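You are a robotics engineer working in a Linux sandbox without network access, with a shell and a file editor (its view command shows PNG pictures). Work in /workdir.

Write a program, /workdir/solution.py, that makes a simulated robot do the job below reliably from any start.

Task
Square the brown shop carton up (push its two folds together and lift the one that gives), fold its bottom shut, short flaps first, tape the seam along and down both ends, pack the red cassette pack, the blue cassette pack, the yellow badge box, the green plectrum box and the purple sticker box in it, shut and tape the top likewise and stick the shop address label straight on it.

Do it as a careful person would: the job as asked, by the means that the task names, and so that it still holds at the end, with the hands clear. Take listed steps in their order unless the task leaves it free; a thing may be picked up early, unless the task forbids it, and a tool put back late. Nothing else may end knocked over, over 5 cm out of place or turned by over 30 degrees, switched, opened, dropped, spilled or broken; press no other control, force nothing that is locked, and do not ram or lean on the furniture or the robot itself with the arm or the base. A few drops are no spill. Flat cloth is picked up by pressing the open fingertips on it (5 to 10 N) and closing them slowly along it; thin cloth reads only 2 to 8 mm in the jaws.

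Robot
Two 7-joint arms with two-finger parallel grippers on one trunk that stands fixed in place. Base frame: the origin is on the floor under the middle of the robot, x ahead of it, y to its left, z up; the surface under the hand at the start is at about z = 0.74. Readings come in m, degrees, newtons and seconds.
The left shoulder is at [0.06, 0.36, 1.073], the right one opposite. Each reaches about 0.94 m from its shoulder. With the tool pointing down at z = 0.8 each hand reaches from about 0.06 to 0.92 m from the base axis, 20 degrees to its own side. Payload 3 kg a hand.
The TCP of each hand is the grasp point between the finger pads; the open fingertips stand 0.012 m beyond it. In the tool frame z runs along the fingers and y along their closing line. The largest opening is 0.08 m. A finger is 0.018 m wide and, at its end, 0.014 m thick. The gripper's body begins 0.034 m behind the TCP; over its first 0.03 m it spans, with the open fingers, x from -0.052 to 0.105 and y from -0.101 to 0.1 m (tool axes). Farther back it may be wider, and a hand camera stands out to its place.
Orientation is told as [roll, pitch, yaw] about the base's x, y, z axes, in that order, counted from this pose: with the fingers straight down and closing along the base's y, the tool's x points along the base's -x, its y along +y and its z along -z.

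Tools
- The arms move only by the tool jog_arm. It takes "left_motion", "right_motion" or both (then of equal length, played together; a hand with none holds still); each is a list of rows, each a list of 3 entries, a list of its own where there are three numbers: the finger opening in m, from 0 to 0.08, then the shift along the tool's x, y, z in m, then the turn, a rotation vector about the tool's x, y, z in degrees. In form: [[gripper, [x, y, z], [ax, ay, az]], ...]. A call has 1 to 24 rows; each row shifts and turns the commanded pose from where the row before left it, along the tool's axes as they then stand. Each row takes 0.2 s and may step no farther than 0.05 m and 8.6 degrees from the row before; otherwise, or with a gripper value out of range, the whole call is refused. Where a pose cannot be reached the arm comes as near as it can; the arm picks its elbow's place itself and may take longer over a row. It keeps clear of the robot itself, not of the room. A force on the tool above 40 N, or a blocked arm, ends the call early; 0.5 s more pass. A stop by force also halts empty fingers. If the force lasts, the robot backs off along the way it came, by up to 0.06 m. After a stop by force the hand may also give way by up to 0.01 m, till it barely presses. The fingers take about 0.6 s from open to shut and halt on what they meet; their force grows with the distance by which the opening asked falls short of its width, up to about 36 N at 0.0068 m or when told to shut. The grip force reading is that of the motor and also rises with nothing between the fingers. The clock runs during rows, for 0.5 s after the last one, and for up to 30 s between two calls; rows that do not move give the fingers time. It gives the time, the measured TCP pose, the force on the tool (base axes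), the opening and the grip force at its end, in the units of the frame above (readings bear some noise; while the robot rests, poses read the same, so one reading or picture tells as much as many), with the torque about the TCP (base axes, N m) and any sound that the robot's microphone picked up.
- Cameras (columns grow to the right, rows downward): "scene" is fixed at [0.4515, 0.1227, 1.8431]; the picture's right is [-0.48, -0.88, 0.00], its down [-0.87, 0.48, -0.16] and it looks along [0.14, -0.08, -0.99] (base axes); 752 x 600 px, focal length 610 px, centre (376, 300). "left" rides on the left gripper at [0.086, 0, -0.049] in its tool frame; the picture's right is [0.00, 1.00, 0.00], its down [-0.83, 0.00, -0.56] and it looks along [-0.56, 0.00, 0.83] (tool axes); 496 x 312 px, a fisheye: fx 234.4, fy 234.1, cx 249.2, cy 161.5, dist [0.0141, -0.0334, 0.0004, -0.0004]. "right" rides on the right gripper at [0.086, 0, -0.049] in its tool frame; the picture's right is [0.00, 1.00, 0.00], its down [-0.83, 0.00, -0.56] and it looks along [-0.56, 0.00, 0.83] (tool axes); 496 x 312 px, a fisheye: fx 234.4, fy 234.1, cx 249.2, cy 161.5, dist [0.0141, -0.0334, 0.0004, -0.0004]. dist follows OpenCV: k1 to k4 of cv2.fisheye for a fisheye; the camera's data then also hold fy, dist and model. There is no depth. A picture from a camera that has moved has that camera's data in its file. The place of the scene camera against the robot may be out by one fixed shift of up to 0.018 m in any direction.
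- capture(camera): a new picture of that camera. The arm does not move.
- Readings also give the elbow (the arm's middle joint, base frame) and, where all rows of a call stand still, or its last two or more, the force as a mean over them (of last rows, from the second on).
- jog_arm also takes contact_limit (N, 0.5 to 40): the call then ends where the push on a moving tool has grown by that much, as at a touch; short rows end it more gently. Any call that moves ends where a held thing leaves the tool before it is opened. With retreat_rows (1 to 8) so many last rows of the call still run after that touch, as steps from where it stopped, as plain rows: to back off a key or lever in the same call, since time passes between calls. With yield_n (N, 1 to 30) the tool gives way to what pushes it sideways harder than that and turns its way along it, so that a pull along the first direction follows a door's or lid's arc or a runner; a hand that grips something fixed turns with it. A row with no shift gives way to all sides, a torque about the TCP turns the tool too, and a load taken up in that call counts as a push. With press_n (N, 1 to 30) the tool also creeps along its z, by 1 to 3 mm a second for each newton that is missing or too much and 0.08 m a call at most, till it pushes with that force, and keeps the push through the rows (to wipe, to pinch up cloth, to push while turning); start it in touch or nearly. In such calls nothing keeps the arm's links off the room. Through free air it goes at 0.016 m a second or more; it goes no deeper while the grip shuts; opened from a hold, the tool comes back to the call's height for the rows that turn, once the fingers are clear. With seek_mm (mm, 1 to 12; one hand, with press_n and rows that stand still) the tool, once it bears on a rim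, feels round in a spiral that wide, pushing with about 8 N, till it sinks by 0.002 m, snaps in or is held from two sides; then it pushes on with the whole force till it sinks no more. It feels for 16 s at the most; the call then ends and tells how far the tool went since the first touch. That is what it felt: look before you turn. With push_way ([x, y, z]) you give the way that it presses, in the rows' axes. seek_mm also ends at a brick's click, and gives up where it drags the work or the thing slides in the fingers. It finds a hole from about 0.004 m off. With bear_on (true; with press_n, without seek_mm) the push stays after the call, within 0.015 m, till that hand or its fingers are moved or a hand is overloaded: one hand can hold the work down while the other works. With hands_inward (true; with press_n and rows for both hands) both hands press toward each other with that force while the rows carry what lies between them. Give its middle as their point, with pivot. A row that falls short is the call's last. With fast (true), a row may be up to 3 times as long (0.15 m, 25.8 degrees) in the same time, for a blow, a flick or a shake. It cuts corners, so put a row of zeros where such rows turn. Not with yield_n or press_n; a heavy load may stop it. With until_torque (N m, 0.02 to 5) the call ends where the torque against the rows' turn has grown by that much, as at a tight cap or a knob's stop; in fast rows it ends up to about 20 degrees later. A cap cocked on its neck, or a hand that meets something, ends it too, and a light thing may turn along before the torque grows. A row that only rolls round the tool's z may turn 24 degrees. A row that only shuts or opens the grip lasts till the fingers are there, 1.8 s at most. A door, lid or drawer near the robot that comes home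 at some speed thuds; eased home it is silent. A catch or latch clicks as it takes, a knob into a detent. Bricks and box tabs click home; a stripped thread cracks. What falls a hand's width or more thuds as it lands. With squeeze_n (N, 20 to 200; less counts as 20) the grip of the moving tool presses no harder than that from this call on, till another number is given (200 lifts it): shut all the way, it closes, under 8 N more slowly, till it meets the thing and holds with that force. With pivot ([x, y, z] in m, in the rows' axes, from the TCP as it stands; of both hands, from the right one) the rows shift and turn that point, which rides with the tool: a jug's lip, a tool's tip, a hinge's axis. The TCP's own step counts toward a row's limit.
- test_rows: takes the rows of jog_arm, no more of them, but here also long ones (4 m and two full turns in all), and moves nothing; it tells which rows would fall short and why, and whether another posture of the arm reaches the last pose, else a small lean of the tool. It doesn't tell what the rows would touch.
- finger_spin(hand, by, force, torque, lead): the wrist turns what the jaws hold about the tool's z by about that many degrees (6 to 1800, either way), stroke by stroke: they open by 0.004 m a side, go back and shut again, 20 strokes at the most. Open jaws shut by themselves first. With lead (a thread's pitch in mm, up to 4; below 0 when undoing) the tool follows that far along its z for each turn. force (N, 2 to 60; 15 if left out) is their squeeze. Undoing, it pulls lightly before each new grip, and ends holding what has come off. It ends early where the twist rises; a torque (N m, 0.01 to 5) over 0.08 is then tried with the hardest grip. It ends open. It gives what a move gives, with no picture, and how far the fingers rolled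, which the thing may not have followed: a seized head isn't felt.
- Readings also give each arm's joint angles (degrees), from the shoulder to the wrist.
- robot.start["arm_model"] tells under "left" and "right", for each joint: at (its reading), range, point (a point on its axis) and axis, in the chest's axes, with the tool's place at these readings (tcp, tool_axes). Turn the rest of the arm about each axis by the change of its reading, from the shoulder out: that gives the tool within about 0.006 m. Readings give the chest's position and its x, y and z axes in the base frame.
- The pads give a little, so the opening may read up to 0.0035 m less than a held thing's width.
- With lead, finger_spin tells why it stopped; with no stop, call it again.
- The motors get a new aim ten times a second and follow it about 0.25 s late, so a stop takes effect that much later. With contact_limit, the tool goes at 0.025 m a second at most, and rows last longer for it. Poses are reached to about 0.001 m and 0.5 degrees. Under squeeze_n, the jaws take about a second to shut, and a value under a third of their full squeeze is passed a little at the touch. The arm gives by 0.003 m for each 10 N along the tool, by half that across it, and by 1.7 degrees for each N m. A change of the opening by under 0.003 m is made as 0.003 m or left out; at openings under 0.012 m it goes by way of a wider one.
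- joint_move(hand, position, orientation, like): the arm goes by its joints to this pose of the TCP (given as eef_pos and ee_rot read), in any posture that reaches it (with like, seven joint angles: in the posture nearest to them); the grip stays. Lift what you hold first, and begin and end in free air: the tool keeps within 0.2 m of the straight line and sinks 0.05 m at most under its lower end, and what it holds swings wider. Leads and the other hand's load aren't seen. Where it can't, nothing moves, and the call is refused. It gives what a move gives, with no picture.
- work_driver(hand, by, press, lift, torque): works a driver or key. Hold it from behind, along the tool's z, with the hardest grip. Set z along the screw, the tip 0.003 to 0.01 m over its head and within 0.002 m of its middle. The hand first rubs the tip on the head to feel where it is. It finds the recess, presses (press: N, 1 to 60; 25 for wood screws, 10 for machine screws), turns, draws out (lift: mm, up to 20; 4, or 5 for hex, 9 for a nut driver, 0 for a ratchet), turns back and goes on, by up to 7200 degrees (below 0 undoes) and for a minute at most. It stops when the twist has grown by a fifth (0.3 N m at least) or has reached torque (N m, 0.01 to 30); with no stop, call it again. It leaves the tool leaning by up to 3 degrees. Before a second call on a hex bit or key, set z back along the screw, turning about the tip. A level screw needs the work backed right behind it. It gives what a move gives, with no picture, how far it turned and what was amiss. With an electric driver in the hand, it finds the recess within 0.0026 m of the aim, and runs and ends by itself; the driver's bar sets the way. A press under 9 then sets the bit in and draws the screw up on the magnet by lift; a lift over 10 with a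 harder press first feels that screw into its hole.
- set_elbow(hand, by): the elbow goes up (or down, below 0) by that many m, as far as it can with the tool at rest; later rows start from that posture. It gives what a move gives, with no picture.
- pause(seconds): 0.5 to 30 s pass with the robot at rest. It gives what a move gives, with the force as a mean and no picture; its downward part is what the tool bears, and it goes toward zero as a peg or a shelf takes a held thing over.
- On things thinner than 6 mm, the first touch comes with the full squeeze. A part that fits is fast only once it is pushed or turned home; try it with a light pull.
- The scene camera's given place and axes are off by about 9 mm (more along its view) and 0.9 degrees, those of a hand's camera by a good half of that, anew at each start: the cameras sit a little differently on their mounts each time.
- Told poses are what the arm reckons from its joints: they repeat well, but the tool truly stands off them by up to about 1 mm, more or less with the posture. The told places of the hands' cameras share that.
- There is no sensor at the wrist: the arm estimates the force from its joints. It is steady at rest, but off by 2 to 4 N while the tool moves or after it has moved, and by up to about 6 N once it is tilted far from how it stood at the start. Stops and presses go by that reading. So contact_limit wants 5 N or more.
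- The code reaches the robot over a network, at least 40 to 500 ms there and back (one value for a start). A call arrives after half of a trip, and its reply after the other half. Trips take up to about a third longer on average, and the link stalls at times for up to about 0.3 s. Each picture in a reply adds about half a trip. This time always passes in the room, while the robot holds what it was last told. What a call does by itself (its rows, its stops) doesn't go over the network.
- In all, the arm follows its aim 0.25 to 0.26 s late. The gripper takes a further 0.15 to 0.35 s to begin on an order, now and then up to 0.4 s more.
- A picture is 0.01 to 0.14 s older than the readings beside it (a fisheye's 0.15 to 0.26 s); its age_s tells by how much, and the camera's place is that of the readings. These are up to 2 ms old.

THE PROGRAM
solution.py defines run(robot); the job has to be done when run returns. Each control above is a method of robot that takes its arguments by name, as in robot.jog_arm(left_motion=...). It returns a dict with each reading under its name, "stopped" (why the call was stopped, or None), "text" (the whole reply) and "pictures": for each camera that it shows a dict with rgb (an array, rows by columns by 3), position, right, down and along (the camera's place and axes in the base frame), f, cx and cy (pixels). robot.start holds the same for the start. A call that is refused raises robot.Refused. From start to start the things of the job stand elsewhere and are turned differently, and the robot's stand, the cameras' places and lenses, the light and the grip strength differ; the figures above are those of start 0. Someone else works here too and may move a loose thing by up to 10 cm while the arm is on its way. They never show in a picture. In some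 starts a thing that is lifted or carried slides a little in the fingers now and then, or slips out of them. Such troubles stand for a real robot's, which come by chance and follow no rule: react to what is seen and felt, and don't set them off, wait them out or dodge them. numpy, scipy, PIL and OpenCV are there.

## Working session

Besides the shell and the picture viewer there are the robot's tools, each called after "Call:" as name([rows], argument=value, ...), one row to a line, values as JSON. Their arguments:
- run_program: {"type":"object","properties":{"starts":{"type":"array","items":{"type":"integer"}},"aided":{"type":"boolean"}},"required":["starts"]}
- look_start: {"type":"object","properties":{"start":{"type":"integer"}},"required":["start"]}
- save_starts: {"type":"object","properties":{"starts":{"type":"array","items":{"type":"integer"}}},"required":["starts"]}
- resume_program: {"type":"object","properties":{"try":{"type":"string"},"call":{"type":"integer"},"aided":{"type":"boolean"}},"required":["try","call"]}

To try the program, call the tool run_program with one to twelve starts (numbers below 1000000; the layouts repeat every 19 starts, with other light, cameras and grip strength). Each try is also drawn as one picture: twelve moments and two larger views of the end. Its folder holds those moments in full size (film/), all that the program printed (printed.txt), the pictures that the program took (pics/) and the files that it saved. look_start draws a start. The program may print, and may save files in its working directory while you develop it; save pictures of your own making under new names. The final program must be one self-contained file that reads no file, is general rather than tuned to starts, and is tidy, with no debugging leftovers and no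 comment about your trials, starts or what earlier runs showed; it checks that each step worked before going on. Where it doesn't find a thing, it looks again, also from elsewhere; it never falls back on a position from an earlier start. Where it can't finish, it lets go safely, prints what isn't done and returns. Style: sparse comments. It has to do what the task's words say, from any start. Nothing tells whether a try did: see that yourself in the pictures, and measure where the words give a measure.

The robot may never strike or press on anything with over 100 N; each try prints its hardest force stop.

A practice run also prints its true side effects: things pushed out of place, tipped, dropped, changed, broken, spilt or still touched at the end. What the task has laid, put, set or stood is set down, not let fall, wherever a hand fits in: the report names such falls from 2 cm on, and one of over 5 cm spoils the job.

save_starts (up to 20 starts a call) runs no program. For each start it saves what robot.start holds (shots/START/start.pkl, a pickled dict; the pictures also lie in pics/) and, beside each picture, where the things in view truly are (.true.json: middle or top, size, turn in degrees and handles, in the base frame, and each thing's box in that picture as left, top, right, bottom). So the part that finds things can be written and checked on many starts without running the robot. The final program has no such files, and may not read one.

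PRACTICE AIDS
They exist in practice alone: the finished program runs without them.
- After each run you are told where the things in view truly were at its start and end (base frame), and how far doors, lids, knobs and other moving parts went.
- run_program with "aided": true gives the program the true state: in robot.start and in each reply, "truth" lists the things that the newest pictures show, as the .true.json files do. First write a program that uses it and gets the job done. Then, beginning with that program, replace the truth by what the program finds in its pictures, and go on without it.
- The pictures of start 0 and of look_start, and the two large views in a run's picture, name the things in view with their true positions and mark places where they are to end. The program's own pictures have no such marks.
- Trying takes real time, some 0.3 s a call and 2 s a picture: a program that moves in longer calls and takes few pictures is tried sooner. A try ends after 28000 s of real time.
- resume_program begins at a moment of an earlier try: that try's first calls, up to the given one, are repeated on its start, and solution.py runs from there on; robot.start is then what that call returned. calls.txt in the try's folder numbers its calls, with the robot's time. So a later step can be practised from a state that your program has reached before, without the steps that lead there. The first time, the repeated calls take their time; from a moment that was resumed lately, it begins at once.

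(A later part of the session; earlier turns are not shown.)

```bash
cd /workdir; ls; wc -l src/*; cat src/a_geo.py src/b_things.py
```

```text
__pycache__
bot.py
build.py
dev.py
ex.py
kin.py
last.sh
lay.py
layouts.pkl
layouts2.pkl
lib.py
logs.sh
mklay.py
mont.py
orth.py
pics
runs
shots
solution.py
src
start0
t1.py
tsee.py
v
x_survey.py
  161 src/a_geo.py
  100 src/b_things.py
  344 src/c_see.py
  220 src/d_arm.py
  152 src/e_world.py
  156 src/f_poses.py
  187 src/g_items.py
  224 src/h_carton.py
 1544 total
"""Squares, shuts, tapes, packs and labels the shop carton with two arms and their hand cameras."""
import itertools
from dataclasses import dataclass, field, replace

import cv2
import numpy as np
from scipy.spatial.transform import Rotation

X, Y, Z = np.eye(3)
HANDS = ("left", "right")
SIDE = {"left": -1, "right": 1}
OTHER = {"left": "right", "right": "left"}
TABLE = 0.74
DOWN = np.diag([-1.0, 1.0, -1.0])


class Setback(Exception):
    """A step did not go as planned."""


# ---------------------------------------------------------------- geometry


def vec(*values):
    return np.array(values, float)


def norm(v):
    return float(np.linalg.norm(v))


def unit(v):
    return np.asarray(v, float) / norm(v)


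def cos(deg):
    return np.cos(np.radians(deg))


def sin(deg):
    return np.sin(np.radians(deg))


def wrap(deg, period=360):
    return (deg + period / 2) % period - period / 2


def heading(deg):
    return vec(cos(deg), sin(deg), 0)


def bearing(v):
    return float(np.degrees(np.arctan2(v[1], v[0])))


def cross(a, b):
    return vec(a[1] * b[2] - a[2] * b[1], a[2] * b[0] - a[0] * b[2], a[0] * b[1] - a[1] * b[0])


def turn(axis, deg):
    x, y, z = unit(axis)
    k = np.array([[0, -z, y], [z, 0, -x], [-y, x, 0]])
    return np.eye(3) + sin(deg) * k + (1 - cos(deg)) * k @ k


def rotvec(R):
    return Rotation.from_matrix(R).as_rotvec(degrees=True)


def spun(v):
    return Rotation.from_rotvec(v, degrees=True).as_matrix()


def tool(roll, pitch, yaw):
    return Rotation.from_euler("xyz", [roll, pitch, yaw], degrees=True).as_matrix() @ DOWN


def aim(fingers, camera):
    """Tool axes with z along `fingers` and the hand camera on the side of `camera`."""
    z = unit(fingers)
    y = unit(cross(z, camera))
    return np.column_stack([cross(y, z), y, z])


def at_height(p, z):
    return vec(p[0], p[1], z)


# Every shape is an array of boxes; a box is its centre and its three half axes.
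CORNERS = np.array([(1, *s) for s in itertools.product((-1, 1), repeat=3)], float)


def block(xs, ys, zs):
    spans = np.array([xs, ys, zs], float)
    return np.vstack([spans.mean(1), np.diag(np.abs(spans[:, 1] - spans[:, 0]) / 2)])[None]


def disc(x, y, radius, zs, n=8):
    long, wide = radius * cos(90 / n) ** 0.33, radius * sin(90 / n)
    bar = block((-long, long), (-wide, wide), zs)
    return np.concatenate([placed(bar, vec(x, y, 0), turn(Z, 180 * i / n)) for i in range(n)])


def placed(boxes, p, R):
    out = boxes @ R.T
    out[:, 0] += p
    return out


def corners(boxes):
    return (CORNERS @ boxes).reshape(-1, 3)


def grown(boxes, by):
    out = boxes.copy()
    out[:, 1:] *= 1 + by / np.linalg.norm(boxes[:, 1:], axis=2, keepdims=True)
    return out


def struck(origin, rays, boxes):
    """Which rays meet any of the boxes."""
    inverse = (boxes[:, 1:] / (boxes[:, 1:] ** 2).sum(2, keepdims=True)).astype(np.float32)
    start = inverse @ (origin - boxes[:, 0]).astype(np.float32)[..., None]
    slow = 1 / (inverse @ rays.T.astype(np.float32) + 1e-9)
    middle, half = -start * slow, np.abs(slow)
    enter, leave = (middle - half).max(1), (middle + half).min(1)
    return ((enter < leave) & (leave > 0)).any(0)


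def gap(a, b):
    """The room between two shapes, by separating axes; below 0 where they overlap."""
    if not len(a) or not len(b):
        return np.inf
    a, b = np.repeat(a, len(b), 0), np.tile(b, (len(a), 1, 1))
    mixed = np.cross(a[:, 1:, None], b[:, None, 1:]).reshape(-1, 9, 3)
    axes = np.concatenate([a[:, 1:], b[:, 1:], mixed], 1)
    axes = axes + 1e-12
    axes /= np.linalg.norm(axes, axis=2, keepdims=True)
    apart = np.abs(axes @ (a[:, 0] - b[:, 0])[..., None])[..., 0]
    spans = np.concatenate([a[:, 1:], b[:, 1:]], 1).transpose(0, 2, 1)
    return float((apart - np.abs(axes @ spans).sum(2)).max(1).min())


def hand_shape(p, R, opening):
    w = opening / 2
    parts = [
        block((-0.02, 0.02), (-0.103, 0.103), (-0.11, -0.034)),
        block((-0.052, -0.02), (-0.016, 0.016), (-0.08, -0.045)),
        block((0.02, 0.105), (-0.017, 0.017), (-0.09, -0.053)),
        block((-0.044, 0.044), (-0.044, 0.044), (-0.22, -0.11)),
    ]
    for s in (-1, 1):
        parts.append(block((-0.009, 0.009), (s * w, s * (w + 0.0145)), (-0.008, 0.012)))
        parts.append(block((-0.011, 0.011), (s * w, s * (w + 0.026)), (-0.034, -0.008)))
    return placed(np.concatenate(parts), p, R)


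def limb(a, b, radius):
    axes = aim(b - a, vec(0.3, 0.5, 0.81))
    half = norm(b - a) / 2
    return placed(block((-radius, radius), (-radius, radius), (-half, half)), (a + b) / 2, axes)
from a_geo import *
# ---------------------------------------------------------------- the things of the job

ITEMS = {
    "red": ("red cassette pack", (0.109, 0.051, 0.070)),
    "blue": ("blue cassette pack", (0.109, 0.051, 0.070)),
    "yellow": ("yellow badge box", (0.070, 0.046, 0.034)),
    "green": ("green plectrum box", (0.056, 0.040, 0.026)),
    "purple": ("purple sticker box", (0.060, 0.044, 0.030)),
}
CARD = 0.003
FLAP = 0.081
UPRIGHT, LYING, UPTURNED = 0, 1, 2
# The tape gun lies on its side: x runs from the handle to the roller, the origin is under the roll.
GUN_RED = np.concatenate([block((-0.1895, -0.058), (-0.037, -0.015), (0.012, 0.046)),
                          disc(0, 0, 0.038, (0.052, 0.054))])
GUN_BODY = np.concatenate([block((-0.19, -0.056), (-0.039, -0.013), (0, 0.047)),
                           block((-0.056, 0.056), (-0.056, 0.056), (0, 0.058)),
                           block((0.044, 0.118), (-0.072, -0.024), (0, 0.058))])
GUN_GRIP = vec(-0.07, -0.026, 0.029)
GUN_ROLLER = vec(0.1055, -0.0595, 0.026)
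# The label sticks out of its feeder toward -x.
LABEL = block((-0.057, 0.057), (-0.038, 0.038), (0.0747, 0.0753))
FEEDER = block((-0.033, 0.085), (-0.06, 0.06), (0, 0.075))


@dataclass
class Thing:
    """A rigid thing on the table; its pose is x, y and yaw."""
    shape: np.ndarray
    pose: np.ndarray

    @property
    def foot(self):
        return at_height(self.pose, TABLE)

    @property
    def size(self):
        return 2 * np.diag(self.shape[0, 1:])

    def boxes(self, pose=None):
        pose = self.pose if pose is None else pose
        return placed(self.shape, at_height(pose, TABLE), turn(Z, pose[2]))


def brick(size):
    return block((-size[0] / 2, size[0] / 2), (-size[1] / 2, size[1] / 2), (0, size[2]))


@dataclass
class Carton:
    """Its pose is x, y, yaw, the angle of its corners, and how far each flap is folded in.

    Flaps count left, right, back, front, first at the bottom and then at the top. The place is
    that of its middle once it is square; `roll` counts quarter turns away from upright.
    """
    pose: np.ndarray
    roll: int = LYING
    sealed: bool = False

    @property
    def u(self):
        return heading(self.pose[2])

    @property
    def v(self):
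        return heading(self.pose[2] + 90)

    @property
    def centre(self):
        height = 0.083 if self.roll % 2 else 0.05 if self.sealed and self.roll == UPRIGHT else 0.128
        return at_height(self.pose, TABLE + height)

    def moved(self, x, y, yaw):
        return replace(self, pose=np.r_[x, y, yaw, self.pose[3:]])

    def boxes(self, pose=None):
        pose = self.pose if pose is None else pose
        side = vec(cos(pose[3]), -sin(pose[3]), 0)
        ends = vec(-sin(pose[3]), -cos(pose[3]), 0)
        front = 0.08 * Y
        middles = np.array([front - 0.11 * X + 0.08 * side, front + 0.11 * X + 0.08 * side,
                            front + 0.16 * side, front])
        along = np.array([0.08 * side, 0.08 * side, 0.11 * X, 0.11 * X])
        out = np.array([ends, -ends, -Y, Y])
        hinge = vec(0.044, 0.044, 0.048, 0.048)[:, None] * Z
        narrow = vec(0.962, 0.962, 0.973, 0.973)[:, None]
        half = CARD / 2
        parts = [np.stack([middles + half * out, along, hinge, half * out], 1)]
        for end, angles in ((-1, pose[4:8, None]), (1, pose[8:12, None])):
            rise = end * cos(angles) * Z - sin(angles) * out
            face = end * sin(angles) * Z + cos(angles) * out
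            centres = middles + end * hinge + FLAP / 2 * rise + half * face
            parts.append(np.stack([centres, narrow * along, FLAP / 2 * rise, half * face], 1))
        axes = turn(Z, pose[2]) @ turn(X, -90 * self.roll)
        return placed(np.concatenate(parts), at_height(pose, self.centre[2]), axes)


def flat_carton(x, y, yaw):
    return Carton(np.r_[x, y, yaw, 2.0, np.zeros(8)])
```

```bash
cd /workdir; cat src/c_see.py src/d_arm.py
```

```text
from b_things import *
# ---------------------------------------------------------------- seeing

# hue, hue tolerance, least and most saturation, once the table is made grey
COLOURS = {
    "card": (33, 9, 0.28, 1.0),
    "floor": (30, 14, 0.22, 1.0),
    "tape": (29, 8, 0.76, 1.0),
    "red": (2, 13, 0.3, 1.0),
    "yellow": (48, 8, 0.55, 1.0),
    "green": (127, 28, 0.22, 1.0),
    "blue": (222, 16, 0.3, 1.0),
    "purple": (267, 20, 0.25, 1.0),
}
MOUNT_SIGMA = vec(0.003, 0.003, 0.006, 0.35, 0.35, 0.35)


class Lens:
    """A hand camera: its fisheye, the error of its mount and its colour cast."""

    def __init__(self, picture):
        self.focal = vec(picture["f"], picture["fy"])
        self.middle = vec(picture["cx"], picture["cy"])
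        self.dist = np.array(picture["dist"])
        self.mount = np.zeros(6)
        self.grey = None
        rows, columns = np.shape(picture["rgb"])[:2]
        flat = (np.dstack(np.meshgrid(np.arange(columns), np.arange(rows))) - self.middle) / self.focal
        radius = np.linalg.norm(flat, axis=2) + 1e-9
        angles = np.linspace(0, 1.4, 400)
        angle = np.interp(radius, self.bent(angles), angles)
        self.rays = np.dstack([flat * (np.sin(angle) / radius)[..., None], np.cos(angle)])
        self.field = angle < 1.05

    def bent(self, angle):
        return angle * np.polyval([*self.dist[::-1], 1], angle ** 2)


class View:
    """A picture taken at rest, with the robot's own parts masked out."""

    def __init__(self, picture, lens, robot_shape, edge):
        self.lens = lens
        self.told = np.array(picture["position"]), np.array([picture[k] for k in ("right", "down", "along")])
        self.origin, axes = self.stance()
        self.rays = lens.rays @ axes
        self.ground = self.on_plane(TABLE)
        x, y = self.ground[..., 0], self.ground[..., 1]
        self.over_table = (x > edge + 0.01) & (x < 1.1) & (y > -0.74) & (y < 0.62)
        coarse = self.rays[1::3, 1::3]
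        hidden = struck(self.origin, coarse.reshape(-1, 3), robot_shape).reshape(coarse.shape[:2])
        hidden = cv2.resize(cv2.dilate(hidden.astype(np.uint8), np.ones((3, 3))), x.shape[::-1])
        self.clear = lens.field & (hidden == 0)
        rgb = cv2.GaussianBlur(np.asarray(picture["rgb"], np.float32), (0, 0), 0.7)
        self.rgb = rgb / self.table_colour(rgb)
        self.hue, self.sat, self.value = cv2.split(cv2.cvtColor(self.rgb, cv2.COLOR_RGB2HSV))
        self.masks = {}

    def table_colour(self, rgb):
        pixels = rgb[self.clear & self.over_table][::7] + 1
        grey, spread = self.lens.grey, 0.15
        if grey is None:
            grey, spread = np.float32([110, 102, 88]), 0.3
        for limit in (spread, 0.12):
            ratio = pixels / grey
            plain = (ratio.min(1) > (1 - limit) * ratio.max(1)) & (ratio[:, 1] > 0.35)
            if plain.sum() > 800:
                grey = np.median(pixels[plain], axis=0)
        if self.lens.grey is None:
            self.lens.grey = grey
        return grey

    def stance(self, mount=None):
        mount = self.lens.mount if mount is None else mount
        position, axes = self.told
        return position + mount[:3] @ axes, spun(mount[3:]) @ axes

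    def project(self, points, mount=None):
        origin, axes = self.stance(mount)
        q = (points - origin) @ axes.T
        radius = np.hypot(q[..., 0], q[..., 1]) + 1e-12
        angle = np.minimum(np.arctan2(radius, q[..., 2]), 1.4)
        return self.lens.middle + self.lens.focal * q[..., :2] * (self.lens.bent(angle) / radius)[..., None]

    def on_plane(self, z):
        return self.origin + self.rays * ((z - self.origin[2]) / np.minimum(self.rays[..., 2:], -1e-3))

    def mask(self, colour):
        if colour not in self.masks:
            if colour == "table":
                found = (self.sat < 0.22) & (self.value > 0.3)
            elif colour == "black":
                found = (self.value < 0.5) & (self.value * self.sat < 0.14)
            elif colour == "white":
                found = ((self.sat < 0.2) & (self.value > 1.3)).astype(np.uint8)
                found = cv2.morphologyEx(found, cv2.MORPH_CLOSE, np.ones((5, 5))) > 0
            else:
                hue, tolerance, least, most = COLOURS[colour]
                found = (np.abs(wrap(self.hue - hue)) < tolerance) & (self.sat > least) & (self.sat <= most)
                found &= self.value * self.sat > (0.04 if colour == "floor" else 0.08)
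            self.masks[colour] = found & self.clear
        return self.masks[colour]

    def tint(self, colour):
        """A picture, linear in the pixels, that is high on the colour and low on the table."""
        if colour == "white":
            return self.rgb.mean(2)
        pure = cv2.cvtColor(np.float32([[[COLOURS[colour][0], 1, 1]]]), cv2.COLOR_HSV2RGB)[0, 0]
        return self.rgb @ unit(pure - pure.mean()).astype(np.float32)

    def backdrop(self, colour):
        if colour == "white":
            return (self.mask("table") | self.mask("black")) & ~self.mask("white")
        return self.mask("table")

    def sample(self, image, pixels):
        pixels = pixels.astype(np.float32)
        return cv2.remap(image.astype(np.float32), pixels[..., 0], pixels[..., 1], cv2.INTER_LINEAR)

    def evidence(self, boxes, colour, margin):
        """Rays near the shape, their weight (+1 on the colour, -1 on the backdrop) and their pixel count."""
        weight = (self.mask(colour) & self.over_table).astype(np.float32) - self.backdrop(colour)
        points = corners(boxes)
        middle = (points.min(0) + points.max(0)) / 2
        radius = np.linalg.norm(points - middle, axis=1).max() + margin
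        away = norm(middle - self.origin)
        cone = np.sqrt(1 - min(radius / away, 0.97) ** 2)
        near = (self.rays @ unit(middle - self.origin) > cone) & self.clear
        step = max(1, int(np.sqrt(near.sum() / 2500)))
        near = near[::step, ::step]
        return self.rays[::step, ::step][near], weight[::step, ::step][near], step ** 2

    def outline(self, boxes):
        """Points on the silhouette: their box, their place in it, their pixel and its outward normal."""
        origin = self.stance()[0]
        owners, spots = [], []
        for index, box in enumerate(boxes):
            away = norm(box[0] - origin)
            for axis in range(3):
                count = int(round(2 * norm(box[1 + axis]) / away * self.lens.focal[0] / 4))
                along = (2 * np.arange(count) + 1) / max(count, 1) - 1
                for signs in itertools.product((-1.0, 1.0), repeat=2):
                    spot = np.insert(np.tile(signs, (count, 1)), axis, along, axis=1)
                    spots.append(np.column_stack([np.ones(count), spot]))
                    owners.append(np.tile([index, axis], (count, 1)))
        spots, (owner, axis) = np.concatenate(spots), np.concatenate(owners).T
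        points = np.einsum("ni,nij->nj", spots, boxes[owner])
        sight = points - origin
        across = np.cross(sight, boxes[owner, 1 + axis])
        across *= 2e-4 / (np.linalg.norm(across, axis=1, keepdims=True) + 1e-12)
        sign = np.sign(np.einsum("nj,nj->n", across, points - boxes[owner, 0]))[:, None]
        keep = ~struck(origin, sight + sign * across, boxes) & ~struck(origin, sight + 15 * sign * across, boxes)
        pixels = self.project(points[keep])
        tangent = self.project(points[keep] + 0.01 * boxes[owner, 1 + axis][keep]) - pixels
        normal = tangent[:, ::-1] * (1, -1) / (np.linalg.norm(tangent, axis=1, keepdims=True) + 1e-12)
        outward = self.project((points + sign * across)[keep]) - pixels
        return owner[keep], spots[keep], pixels, normal * np.sign((normal * outward).sum(1))[:, None]

    def trace(self, boxes, colour, reach):
        """Finds the picture's edge across the silhouette; gives the points for which there is one."""
        owner, spots, pixels, normal = self.outline(boxes)
        if not len(owner):
            return owner, spots, pixels, normal
        steps = np.arange(-reach - 3, reach + 3.1, 0.5)
        line = pixels[:, None] + steps[:, None] * normal[:, None]
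        inside = self.sample(self.mask(colour), line)[:, 1:-11] > 0.5
        outside = self.sample(self.backdrop(colour), line)[:, 11:-1] > 0.5
        tint = self.sample(self.tint(colour), line)
        drop = tint[:, :-4] - tint[:, 4:]
        before, peak, after = drop[:, 3:-5], drop[:, 4:-4], drop[:, 5:-3]
        edge = inside & outside & (peak >= before) & (peak > after) & (peak > 0.02)
        best = np.where(edge, peak / (1 + (steps[6:-6] / reach) ** 2), 0).argmax(1)
        rows = np.arange(len(best))
        a, b, c = before[rows, best], peak[rows, best], after[rows, best]
        offset = steps[6:-6][best] + 0.25 * (a - c) / np.minimum(a - 2 * b + c, -1e-6)
        found = edge[rows, best]
        return owner[found], spots[found], (pixels + offset[:, None] * normal)[found], normal[found]


def misses(view, traced, boxes, mount=None):
    owner, spots, pixels, normal = traced
    points = np.einsum("ni,nij->nj", spots, boxes[owner])
    return ((view.project(points, mount) - pixels) * normal).sum(1)


def adjust(residual, x, prior, sigma, scale):
    """Robust least squares with a prior; gives the estimate and its standard errors."""
    free = np.flatnonzero(sigma)
    x, error = x.copy(), sigma.copy()
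    for _ in range(3):
        r = residual(x)
        slopes = np.column_stack([(residual(x + 0.01 * sigma * (np.arange(len(x)) == i)) - r) * 100 for i in free])
        weighted = slopes / (1 + (r / scale) ** 2)[:, None] ** 2
        spread = np.linalg.inv(weighted.T @ slopes + np.eye(len(free)))
        x[free] -= sigma[free] * (spread @ (weighted.T @ r + (x - prior)[free] / sigma[free]))
        error[free] = sigma[free] * np.sqrt(np.diag(spread))
    return x, error


def snap(model, x, prior, sigma, views, colour):
    """Pulls a model's silhouette onto the edges in the views."""
    for reach, scale in ((7, 5), (4, 2.5), (3, 1.3)):
        traces = [view.trace(model(x), colour, reach) for view in views]

        def residual(p):
            boxes = model(p)
            return np.concatenate([misses(v, t, boxes) for v, t in zip(views, traces)])

        x, error = adjust(residual, x, prior, sigma, scale)
    return x, error


class Cover:
    """Scores how well a shape covers one colour in some views."""

    def __init__(self, views, boxes, colour, margin):
        self.data = [(view.origin, *view.evidence(boxes, colour, margin)) for view in views]
        self.total = sum((weight > 0).sum() * area for _, _, weight, area in self.data) + 1

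    def counts(self, boxes):
        """Pixels within the shape: of the colour, of the backdrop, and in all."""
        total = np.zeros(3)
        for origin, rays, weight, area in self.data:
            met = weight[struck(origin, rays, boxes)]
            total += area * vec((met > 0).sum(), (met < 0).sum(), len(met))
        return total

    def score(self, boxes):
        good, bad, _ = self.counts(boxes)
        return (good - bad) / self.total

    def match(self, boxes):
        """Near 1 where the shape is filled with the colour and little of it lies just outside."""
        good, bad, seen = self.counts(boxes)
        spill = self.counts(grown(boxes, 0.012))[0] - good
        return (good - bad - spill) / max(seen, 120)

    def climb(self, model, x, sigma, rounds=4):
        prior, scale = x, np.where(sigma > 0, sigma, 1)

        def worth(p):
            return self.score(model(p)) - 0.001 * (((p - prior) / scale) ** 2).sum()

        best = worth(x)
        for size in 0.5 ** np.arange(1, rounds + 1):
            for _ in range(6):
                before = best
                for i, sign in itertools.product(np.flatnonzero(sigma), (1, -1)):
                    trial = x + sign * size * sigma * (np.arange(len(x)) == i)
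                    value = worth(trial)
                    if value > best:
                        x, best = trial, value
                if best < before + 1e-3:
                    break
        return x, best


def blobs(view, colour, z, area):
    """Places, on the plane z, of the patches of a colour that could be a thing of that area."""
    found = (view.mask(colour) & view.over_table).astype(np.uint8)
    found = cv2.morphologyEx(cv2.morphologyEx(found, cv2.MORPH_CLOSE, np.ones((3, 3))), cv2.MORPH_OPEN, np.ones((3, 3)))
    count, labels = cv2.connectedComponents(found)
    points = view.on_plane(z)
    cell = ((points - view.origin) ** 2).sum(2) / view.lens.focal.prod()
    out = []
    for i in range(1, count):
        weight = cell[labels == i]
        if 0.2 * area < weight.sum() < 5 * area:
            out.append(np.average(points[labels == i], axis=0, weights=weight))
    return out


def find(shapes, colour, views, yaws, allowed=lambda thing: True):
    """The best fit of any of the shapes to the patches of a colour, and how well it matches."""
    span = np.ptp(corners(shapes[0]), axis=0)
    area = min(span[0] * span[1], 4 * np.prod(np.linalg.norm(shapes[0][:, 1:3], axis=2), axis=1).sum())
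    places = []
    for view in views:
        for p in blobs(view, colour, TABLE + corners(shapes[0])[:, 2].max() * 0.75, area):
            if all(norm(p - q) > 0.025 for q in places):
                places.append(p)
    best, best_match = None, 0
    sigma = vec(0.02 + 0.1 * span[0], 0.02 + 0.1 * span[0], 25)
    for p in places:
        cover = Cover(views, Thing(shapes[0], np.r_[p[:2], 0]).boxes(), colour, 0.04)
        for shape in shapes:
            trials = [Thing(shape, np.r_[p[:2], yaw]) for yaw in yaws]
            thing = max(trials, key=lambda t: cover.score(t.boxes()))
            thing.pose, _ = cover.climb(thing.boxes, thing.pose, sigma)
            match = cover.match(thing.boxes())
            if match > best_match and allowed(thing):
                best, best_match = thing, match
    if best:
        best.pose, _ = snap(best.boxes, best.pose, best.pose, vec(0.005, 0.005, 5), views, colour)
    return best, best_match


def table_edge(views):
    """The x of the table's near edge."""
    xs, ys = np.arange(0.1, 0.55, 0.004), np.arange(-0.7, 0.48, 0.02)
    grid = np.dstack([*np.meshgrid(xs, ys), np.full((len(ys), len(xs)), TABLE)])
    starts = []
    for view in views:
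        pixels = view.project(grid)
        bare = cv2.erode((view.sample(view.mask("table"), pixels) > 0.5).astype(np.uint8), np.ones((1, 9)), anchor=(0, 0))
        floor = view.sample(view.mask("floor"), pixels) > 0.5
        starts += [xs[i] for i, row in zip(bare.argmax(1), floor) if i > 4 and row[i - 4]]
    votes = [(np.abs(np.array(starts) - x) < 0.009).sum() for x in xs]
    if max(votes) < 8:
        raise Setback("the table's edge is not in view")
    first = next(x for x, count in zip(xs, votes) if count > 0.5 * max(votes))
    return float(np.median([x for x in starts if abs(x - first) < 0.02]))


def wall_line(view):
    """The y at which the floor meets the wall on the left."""
    xs, ys = np.arange(-0.3, 0.4, 0.02), np.arange(0.45, 0.8, 0.005)
    pixels = view.project(np.dstack([*np.meshgrid(xs, ys), np.zeros((len(ys), len(xs)))]))
    floor = view.sample(view.mask("floor"), pixels) > 0.5
    ends = [ys[np.argmin(np.r_[line[:-1], False])] for line in floor.T if line[:5].all()]
    return float(np.median(ends)) if ends else 0.55


def calibrate(sightings, lenses):
    """Fits both camera mounts together with things seen from several sides: (thing, colour, views)."""
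    x = np.concatenate([lens.mount for lens in lenses] + [thing.pose[:3] for thing, _, _ in sightings])
    sigma = np.concatenate([MOUNT_SIGMA] * 2 + [vec(0.02, 0.02, 10)] * len(sightings))
    prior = np.r_[np.zeros(12), x[12:]]
    for reach, scale in ((7, 6), (5, 3), (3, 1.5), (3, 1.0)):
        traces = [[v.trace(thing.boxes(), colour, reach) for v in views] for thing, colour, views in sightings]

        def residual(p):
            out = []
            for (thing, _, views), traced, pose in zip(sightings, traces, p[12:].reshape(-1, 3)):
                boxes = thing.boxes(np.r_[pose, thing.pose[3:]])
                out += [misses(v, t, boxes, p[:12].reshape(2, 6)[lenses.index(v.lens)]) for v, t in zip(views, traced)]
            return np.concatenate(out)

        x, _ = adjust(residual, x, prior, sigma, scale)
        for lens, mount in zip(lenses, x[:12].reshape(2, 6)):
            lens.mount = mount
        for (thing, _, _), pose in zip(sightings, x[12:].reshape(-1, 3)):
            thing.pose[:3] = pose
    return residual(x)
from c_see import *
# ---------------------------------------------------------------- moving

# Joint angles that pick a posture: fingers down, fingers inward from the side, and holding the gun up.
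POSTURES = {
    "down": {"left": (0, -5, 10, 130, 0, 50, 42), "right": (10, -5, 0, 130, 0, 50, 24)},
    "inward": {"left": (-10, -12, 22, 152, 95, 60, 46), "right": (10, -12, -22, 152, 70, 60, 46)},
    "gun": {"right": (20, -42, 3, 164, -146, 37, -34)},
}
HOME = {"left": (vec(0.38, 0.32, 1.12), DOWN), "right": (vec(0.38, -0.42, 1.12), DOWN)}


class Arm:
    """Kinematics of one arm; angles in degrees."""

    def __init__(self, start, hand):
        self.hand, model = hand, start["arm_model"][hand]
        chest, origin = np.array(start["chest axes"]).T, np.array(start["chest position"])
        self.zero = np.array(model["at"])
        self.low, self.high = np.array(model["range"], float).T
        self.points = np.array(model["point"]) @ chest.T + origin
        self.axes = np.array([unit(a) for a in model["axis"]]) @ chest.T
        self.tcp, self.tool = chest @ model["tcp"] + origin, chest @ np.array(model["tool_axes"]).T

    def forward(self, q):
        """TCP, tool axes, joint places and joint axes."""
        M, shift, points, axes = np.eye(3), np.zeros(3), np.zeros((7, 3)), np.zeros((7, 3))
        for i, step in enumerate(spun(self.axes * (q - self.zero)[:, None])):
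            points[i], axes[i] = M @ self.points[i] + shift, M @ self.axes[i]
            M = M @ step
            shift = points[i] - M @ self.points[i]
        return M @ self.tcp + shift, M @ self.tool, points, axes

    def solve(self, p, R, like, rounds=40):
        """Joint angles for a pose, near `like` and off the limits; None if it is out of reach."""
        q = np.array(POSTURES[like][self.hand] if isinstance(like, str) else like, float)
        if isinstance(like, str) and like == "down":
            q[6] = wrap(q[6] - SIDE[self.hand] * bearing(-R[:, 0]) + 45) - 45
        middle, half = (self.high + self.low) / 2, (self.high - self.low) / 2
        for i in range(rounds):
            tcp, axes, points, joints = self.forward(q)
            error = np.r_[p - tcp, 0.3 * np.radians(rotvec(R @ axes.T))]
            if norm(error) < 5e-4 and i > rounds / 2:
                return q
            J = np.vstack([np.cross(joints, tcp - points).T, 0.3 * joints.T])
            inverse = J.T @ np.linalg.inv(J @ J.T + 1e-4 * np.eye(6))
            step = np.degrees(inverse @ error)
            if i < rounds / 2:
                step -= (np.eye(7) - inverse @ J) @ (1000 * ((q - middle) / half) ** 7 / half)
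            q = np.clip(q + step * min(1, 23 / (np.abs(step).max() + 1e-9)), self.low, self.high)
        return None

    def follow(self, poses, q):
        """Joint angles along the poses; None if one is out of reach."""
        path = []
        for p, R, *_ in poses:
            q = self.solve(p, R, q, rounds=20)
            if q is None:
                return None
            path.append(q)
        return path

    def slack(self, q):
        return min(np.min(q - self.low), np.min(self.high - q))

    def shape(self, q, opening):
        p, R, points, _ = self.forward(q)
        links = [limb(points[1], points[3], 0.055), limb(points[3], points[5], 0.05), limb(points[5], points[6], 0.05)]
        return np.concatenate([hand_shape(p, R, opening), *links])


class Rig:
    """The robot, with what it was last told and what it last read."""

    def __init__(self, robot):
        self.robot = robot
        self.reading = robot.start
        self.arms = {h: Arm(robot.start, h) for h in HANDS}
        self.lenses = {h: Lens(robot.start["pictures"][h]) for h in HANDS}
        self.told = {h: self.pose(h) for h in HANDS}
        self.opening = {h: 0.08 for h in HANDS}
        self.sounds = []

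    def pose(self, hand):
        return np.array(self.reading[hand + "_eef_pos"]), tool(*self.reading[hand + "_ee_rot"])

    def force(self, hand):
        return np.array(self.reading[hand + "_force"])

    def width(self, hand):
        return self.reading[hand + "_width"]

    def joints(self, hand):
        return np.array(self.reading[hand + "_joint angles"], float)

    def shape(self, hand):
        links = self.arms[hand].shape(self.joints(hand), 0)[-3:]
        return np.concatenate([hand_shape(*self.pose(hand), self.width(hand)), links])

    def call(self, control, **arguments):
        try:
            reply = getattr(self.robot, control)(**arguments)
        except self.robot.Refused as refusal:
            raise Setback(f"{control} was refused: {refusal}") from refusal
        if "left_eef_pos" in reply:
            self.reading = {k: reply[k] for k in reply if k.startswith(HANDS)}
        self.sounds += [line for line in reply["text"].splitlines() if "heard" in line]
        return reply

    def heard(self, sound):
        return any(sound in line for line in self.sounds)

    def pause(self, seconds):
        self.call("pause", seconds=seconds)

    def picture(self, hand):
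        """A picture and the shape of what of the robot may stand in it."""
        picture = self.call("capture", camera=hand)["pictures"][hand]
        own = hand_shape(*self.pose(hand), self.width(hand))[[0, 4, 5, 6, 7]]
        return dict(picture), self.lenses[hand], grown(np.concatenate([own, self.shape(OTHER[hand])]), 0.003)

    def go(self, step=0.04, deg=8, dwell=0, left=None, right=None, **options):
        """Straight moves through waypoints (position, axes[, opening]), in rows of the given size.

        With a contact_limit it tells whether the tool touched something; any other stop is a setback.
        """
        ways = {h: [w] if isinstance(w, tuple) else w for h, w in zip(HANDS, (left, right)) if w is not None}
        paths = {h: [(*self.told[h], self.opening[h])] for h in ways}
        for waypoints in zip(*ways.values()):
            legs = [(path, *path[-1], w) for path, w in zip(paths.values(), waypoints)]
            count = max(max(norm(w[0] - p) / step, norm(rotvec(R.T @ w[1])) / deg) for _, p, R, _, w in legs)
            count = max(1, int(np.ceil(count - 0.02)))
            for path, p, R, opening, w in legs:
                twist, opening = rotvec(R.T @ w[1]), w[2] if len(w) > 2 else opening
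                path += [(p + (w[0] - p) * t, R @ spun(twist * t), opening) for t in np.arange(1, count + 1) / count]
        paths = {h: path + path[-1:] * dwell for h, path in paths.items()}
        total = len(next(iter(paths.values()))) - 1
        for chunk in np.array_split(np.arange(1, total + 1), -(-total // 24)):
            motions = {}
            for h, path in paths.items():
                motions[h + "_motion"] = [
                    [float(opening), (R0.T @ (p - p0)).tolist(), rotvec(R0.T @ R).tolist()]
                    for (p0, R0, _), (p, R, opening) in zip(path[chunk[0] - 1:], path[chunk[0]:chunk[-1] + 1])]
                self.told[h], self.opening[h] = path[chunk[-1]][:2], path[chunk[-1]][2]
            stopped = self.call("jog_arm", **motions, **options)["stopped"]
            short = [h for h in paths if self.astray(h)]
            for h in paths if stopped else short:
                self.told[h] = self.pose(h)
            if stopped and "contact_limit" in options and "left the" not in stopped:
                return True
            if stopped or short:
                raise Setback(stopped or f"the {short[0]} hand fell short")
        return False

    def astray(self, hand):
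        (p, R), (aim_p, aim_R) = self.pose(hand), self.told[hand]
        return norm(p - aim_p) > 0.006 + 0.0007 * norm(self.force(hand)) or norm(rotvec(R.T @ aim_R)) > 8

    def move(self, hand, waypoints, **options):
        return self.go(**{hand: waypoints}, **options)

    def both(self, poses, **options):
        """Moves both hands through a list of {hand: waypoint}."""
        return self.go(**{h: [pose[h] for pose in poses] for h in HANDS}, **options)

    def shift(self, hand, by, **options):
        p, R = self.told[hand]
        return self.move(hand, (p + by, R), **options)

    def fingers(self, hand, opening, **options):
        self.move(hand, (*self.told[hand], opening), dwell=5, **options)

    def route(self, hand, goal, obstacles, load):
        """A way in joint space that keeps off the obstacles, as short legs."""
        arm, start = self.arms[hand], self.joints(hand)
        obstacles = np.concatenate([obstacles, self.shape(OTHER[hand])])

        def raised(q, by):
            p, R = arm.forward(q)[:2]
            return arm.solve(p + by * Z, R, q)

        def room(q):
            carried = placed(load, *arm.forward(q)[:2])
            return gap(np.concatenate([arm.shape(q, self.opening[hand]), carried]), obstacles)

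        home = arm.solve(*HOME[hand], "down")
        wanted = min(0.04, room(start) - 0.005, room(goal) - 0.005)
        best, best_room = None, -np.inf
        for by, via in itertools.product((0, 0.08, 0.16), ([], [home])):
            stops = [start, *([raised(start, by)] if by else []), *via, *([raised(goal, by)] if by else []), goal]
            stops = [q for q in stops if q is not None]
            way = [a + (b - a) * t for a, b in zip(stops, stops[1:])
                   for t in np.linspace(0, 1, 4 * int(np.abs(b - a).max() / 50 + 1) + 1)[1:]]
            least = min(room(q) for q in way)
            if least > best_room:
                best, best_room = way[3::4], least
            if least > wanted:
                break
        if best_room < min(0, wanted):
            raise Setback(f"no free way for the {hand} arm")
        return best

    def travel(self, hand, pose, like, obstacles, load=np.zeros((0, 4, 3))):
        """Goes by the joints to a pose in free air, in the posture nearest to `like`."""
        arm = self.arms[hand]
        goal = arm.solve(*pose[:2], like)
        if goal is None:
            raise Setback(f"out of the {hand} arm's reach")
        if len(pose) > 2 and pose[2] != self.opening[hand]:
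            self.fingers(hand, pose[2])
        if np.abs(goal - self.joints(hand)).max() < 2:
            return self.move(hand, pose[:2])
        way = self.route(hand, goal, obstacles, load)
        for q in way:
            p, R = pose[:2] if q is way[-1] else arm.forward(q)[:2]
            angles = Rotation.from_matrix(R @ DOWN).as_euler("xyz", degrees=True)
            reply = self.call("joint_move", hand=hand, position=p.tolist(), orientation=angles.tolist(), like=q.tolist())
            self.told[hand] = self.pose(hand) if reply["stopped"] else (p, R)
            if reply["stopped"]:
                raise Setback(reply["stopped"])
```

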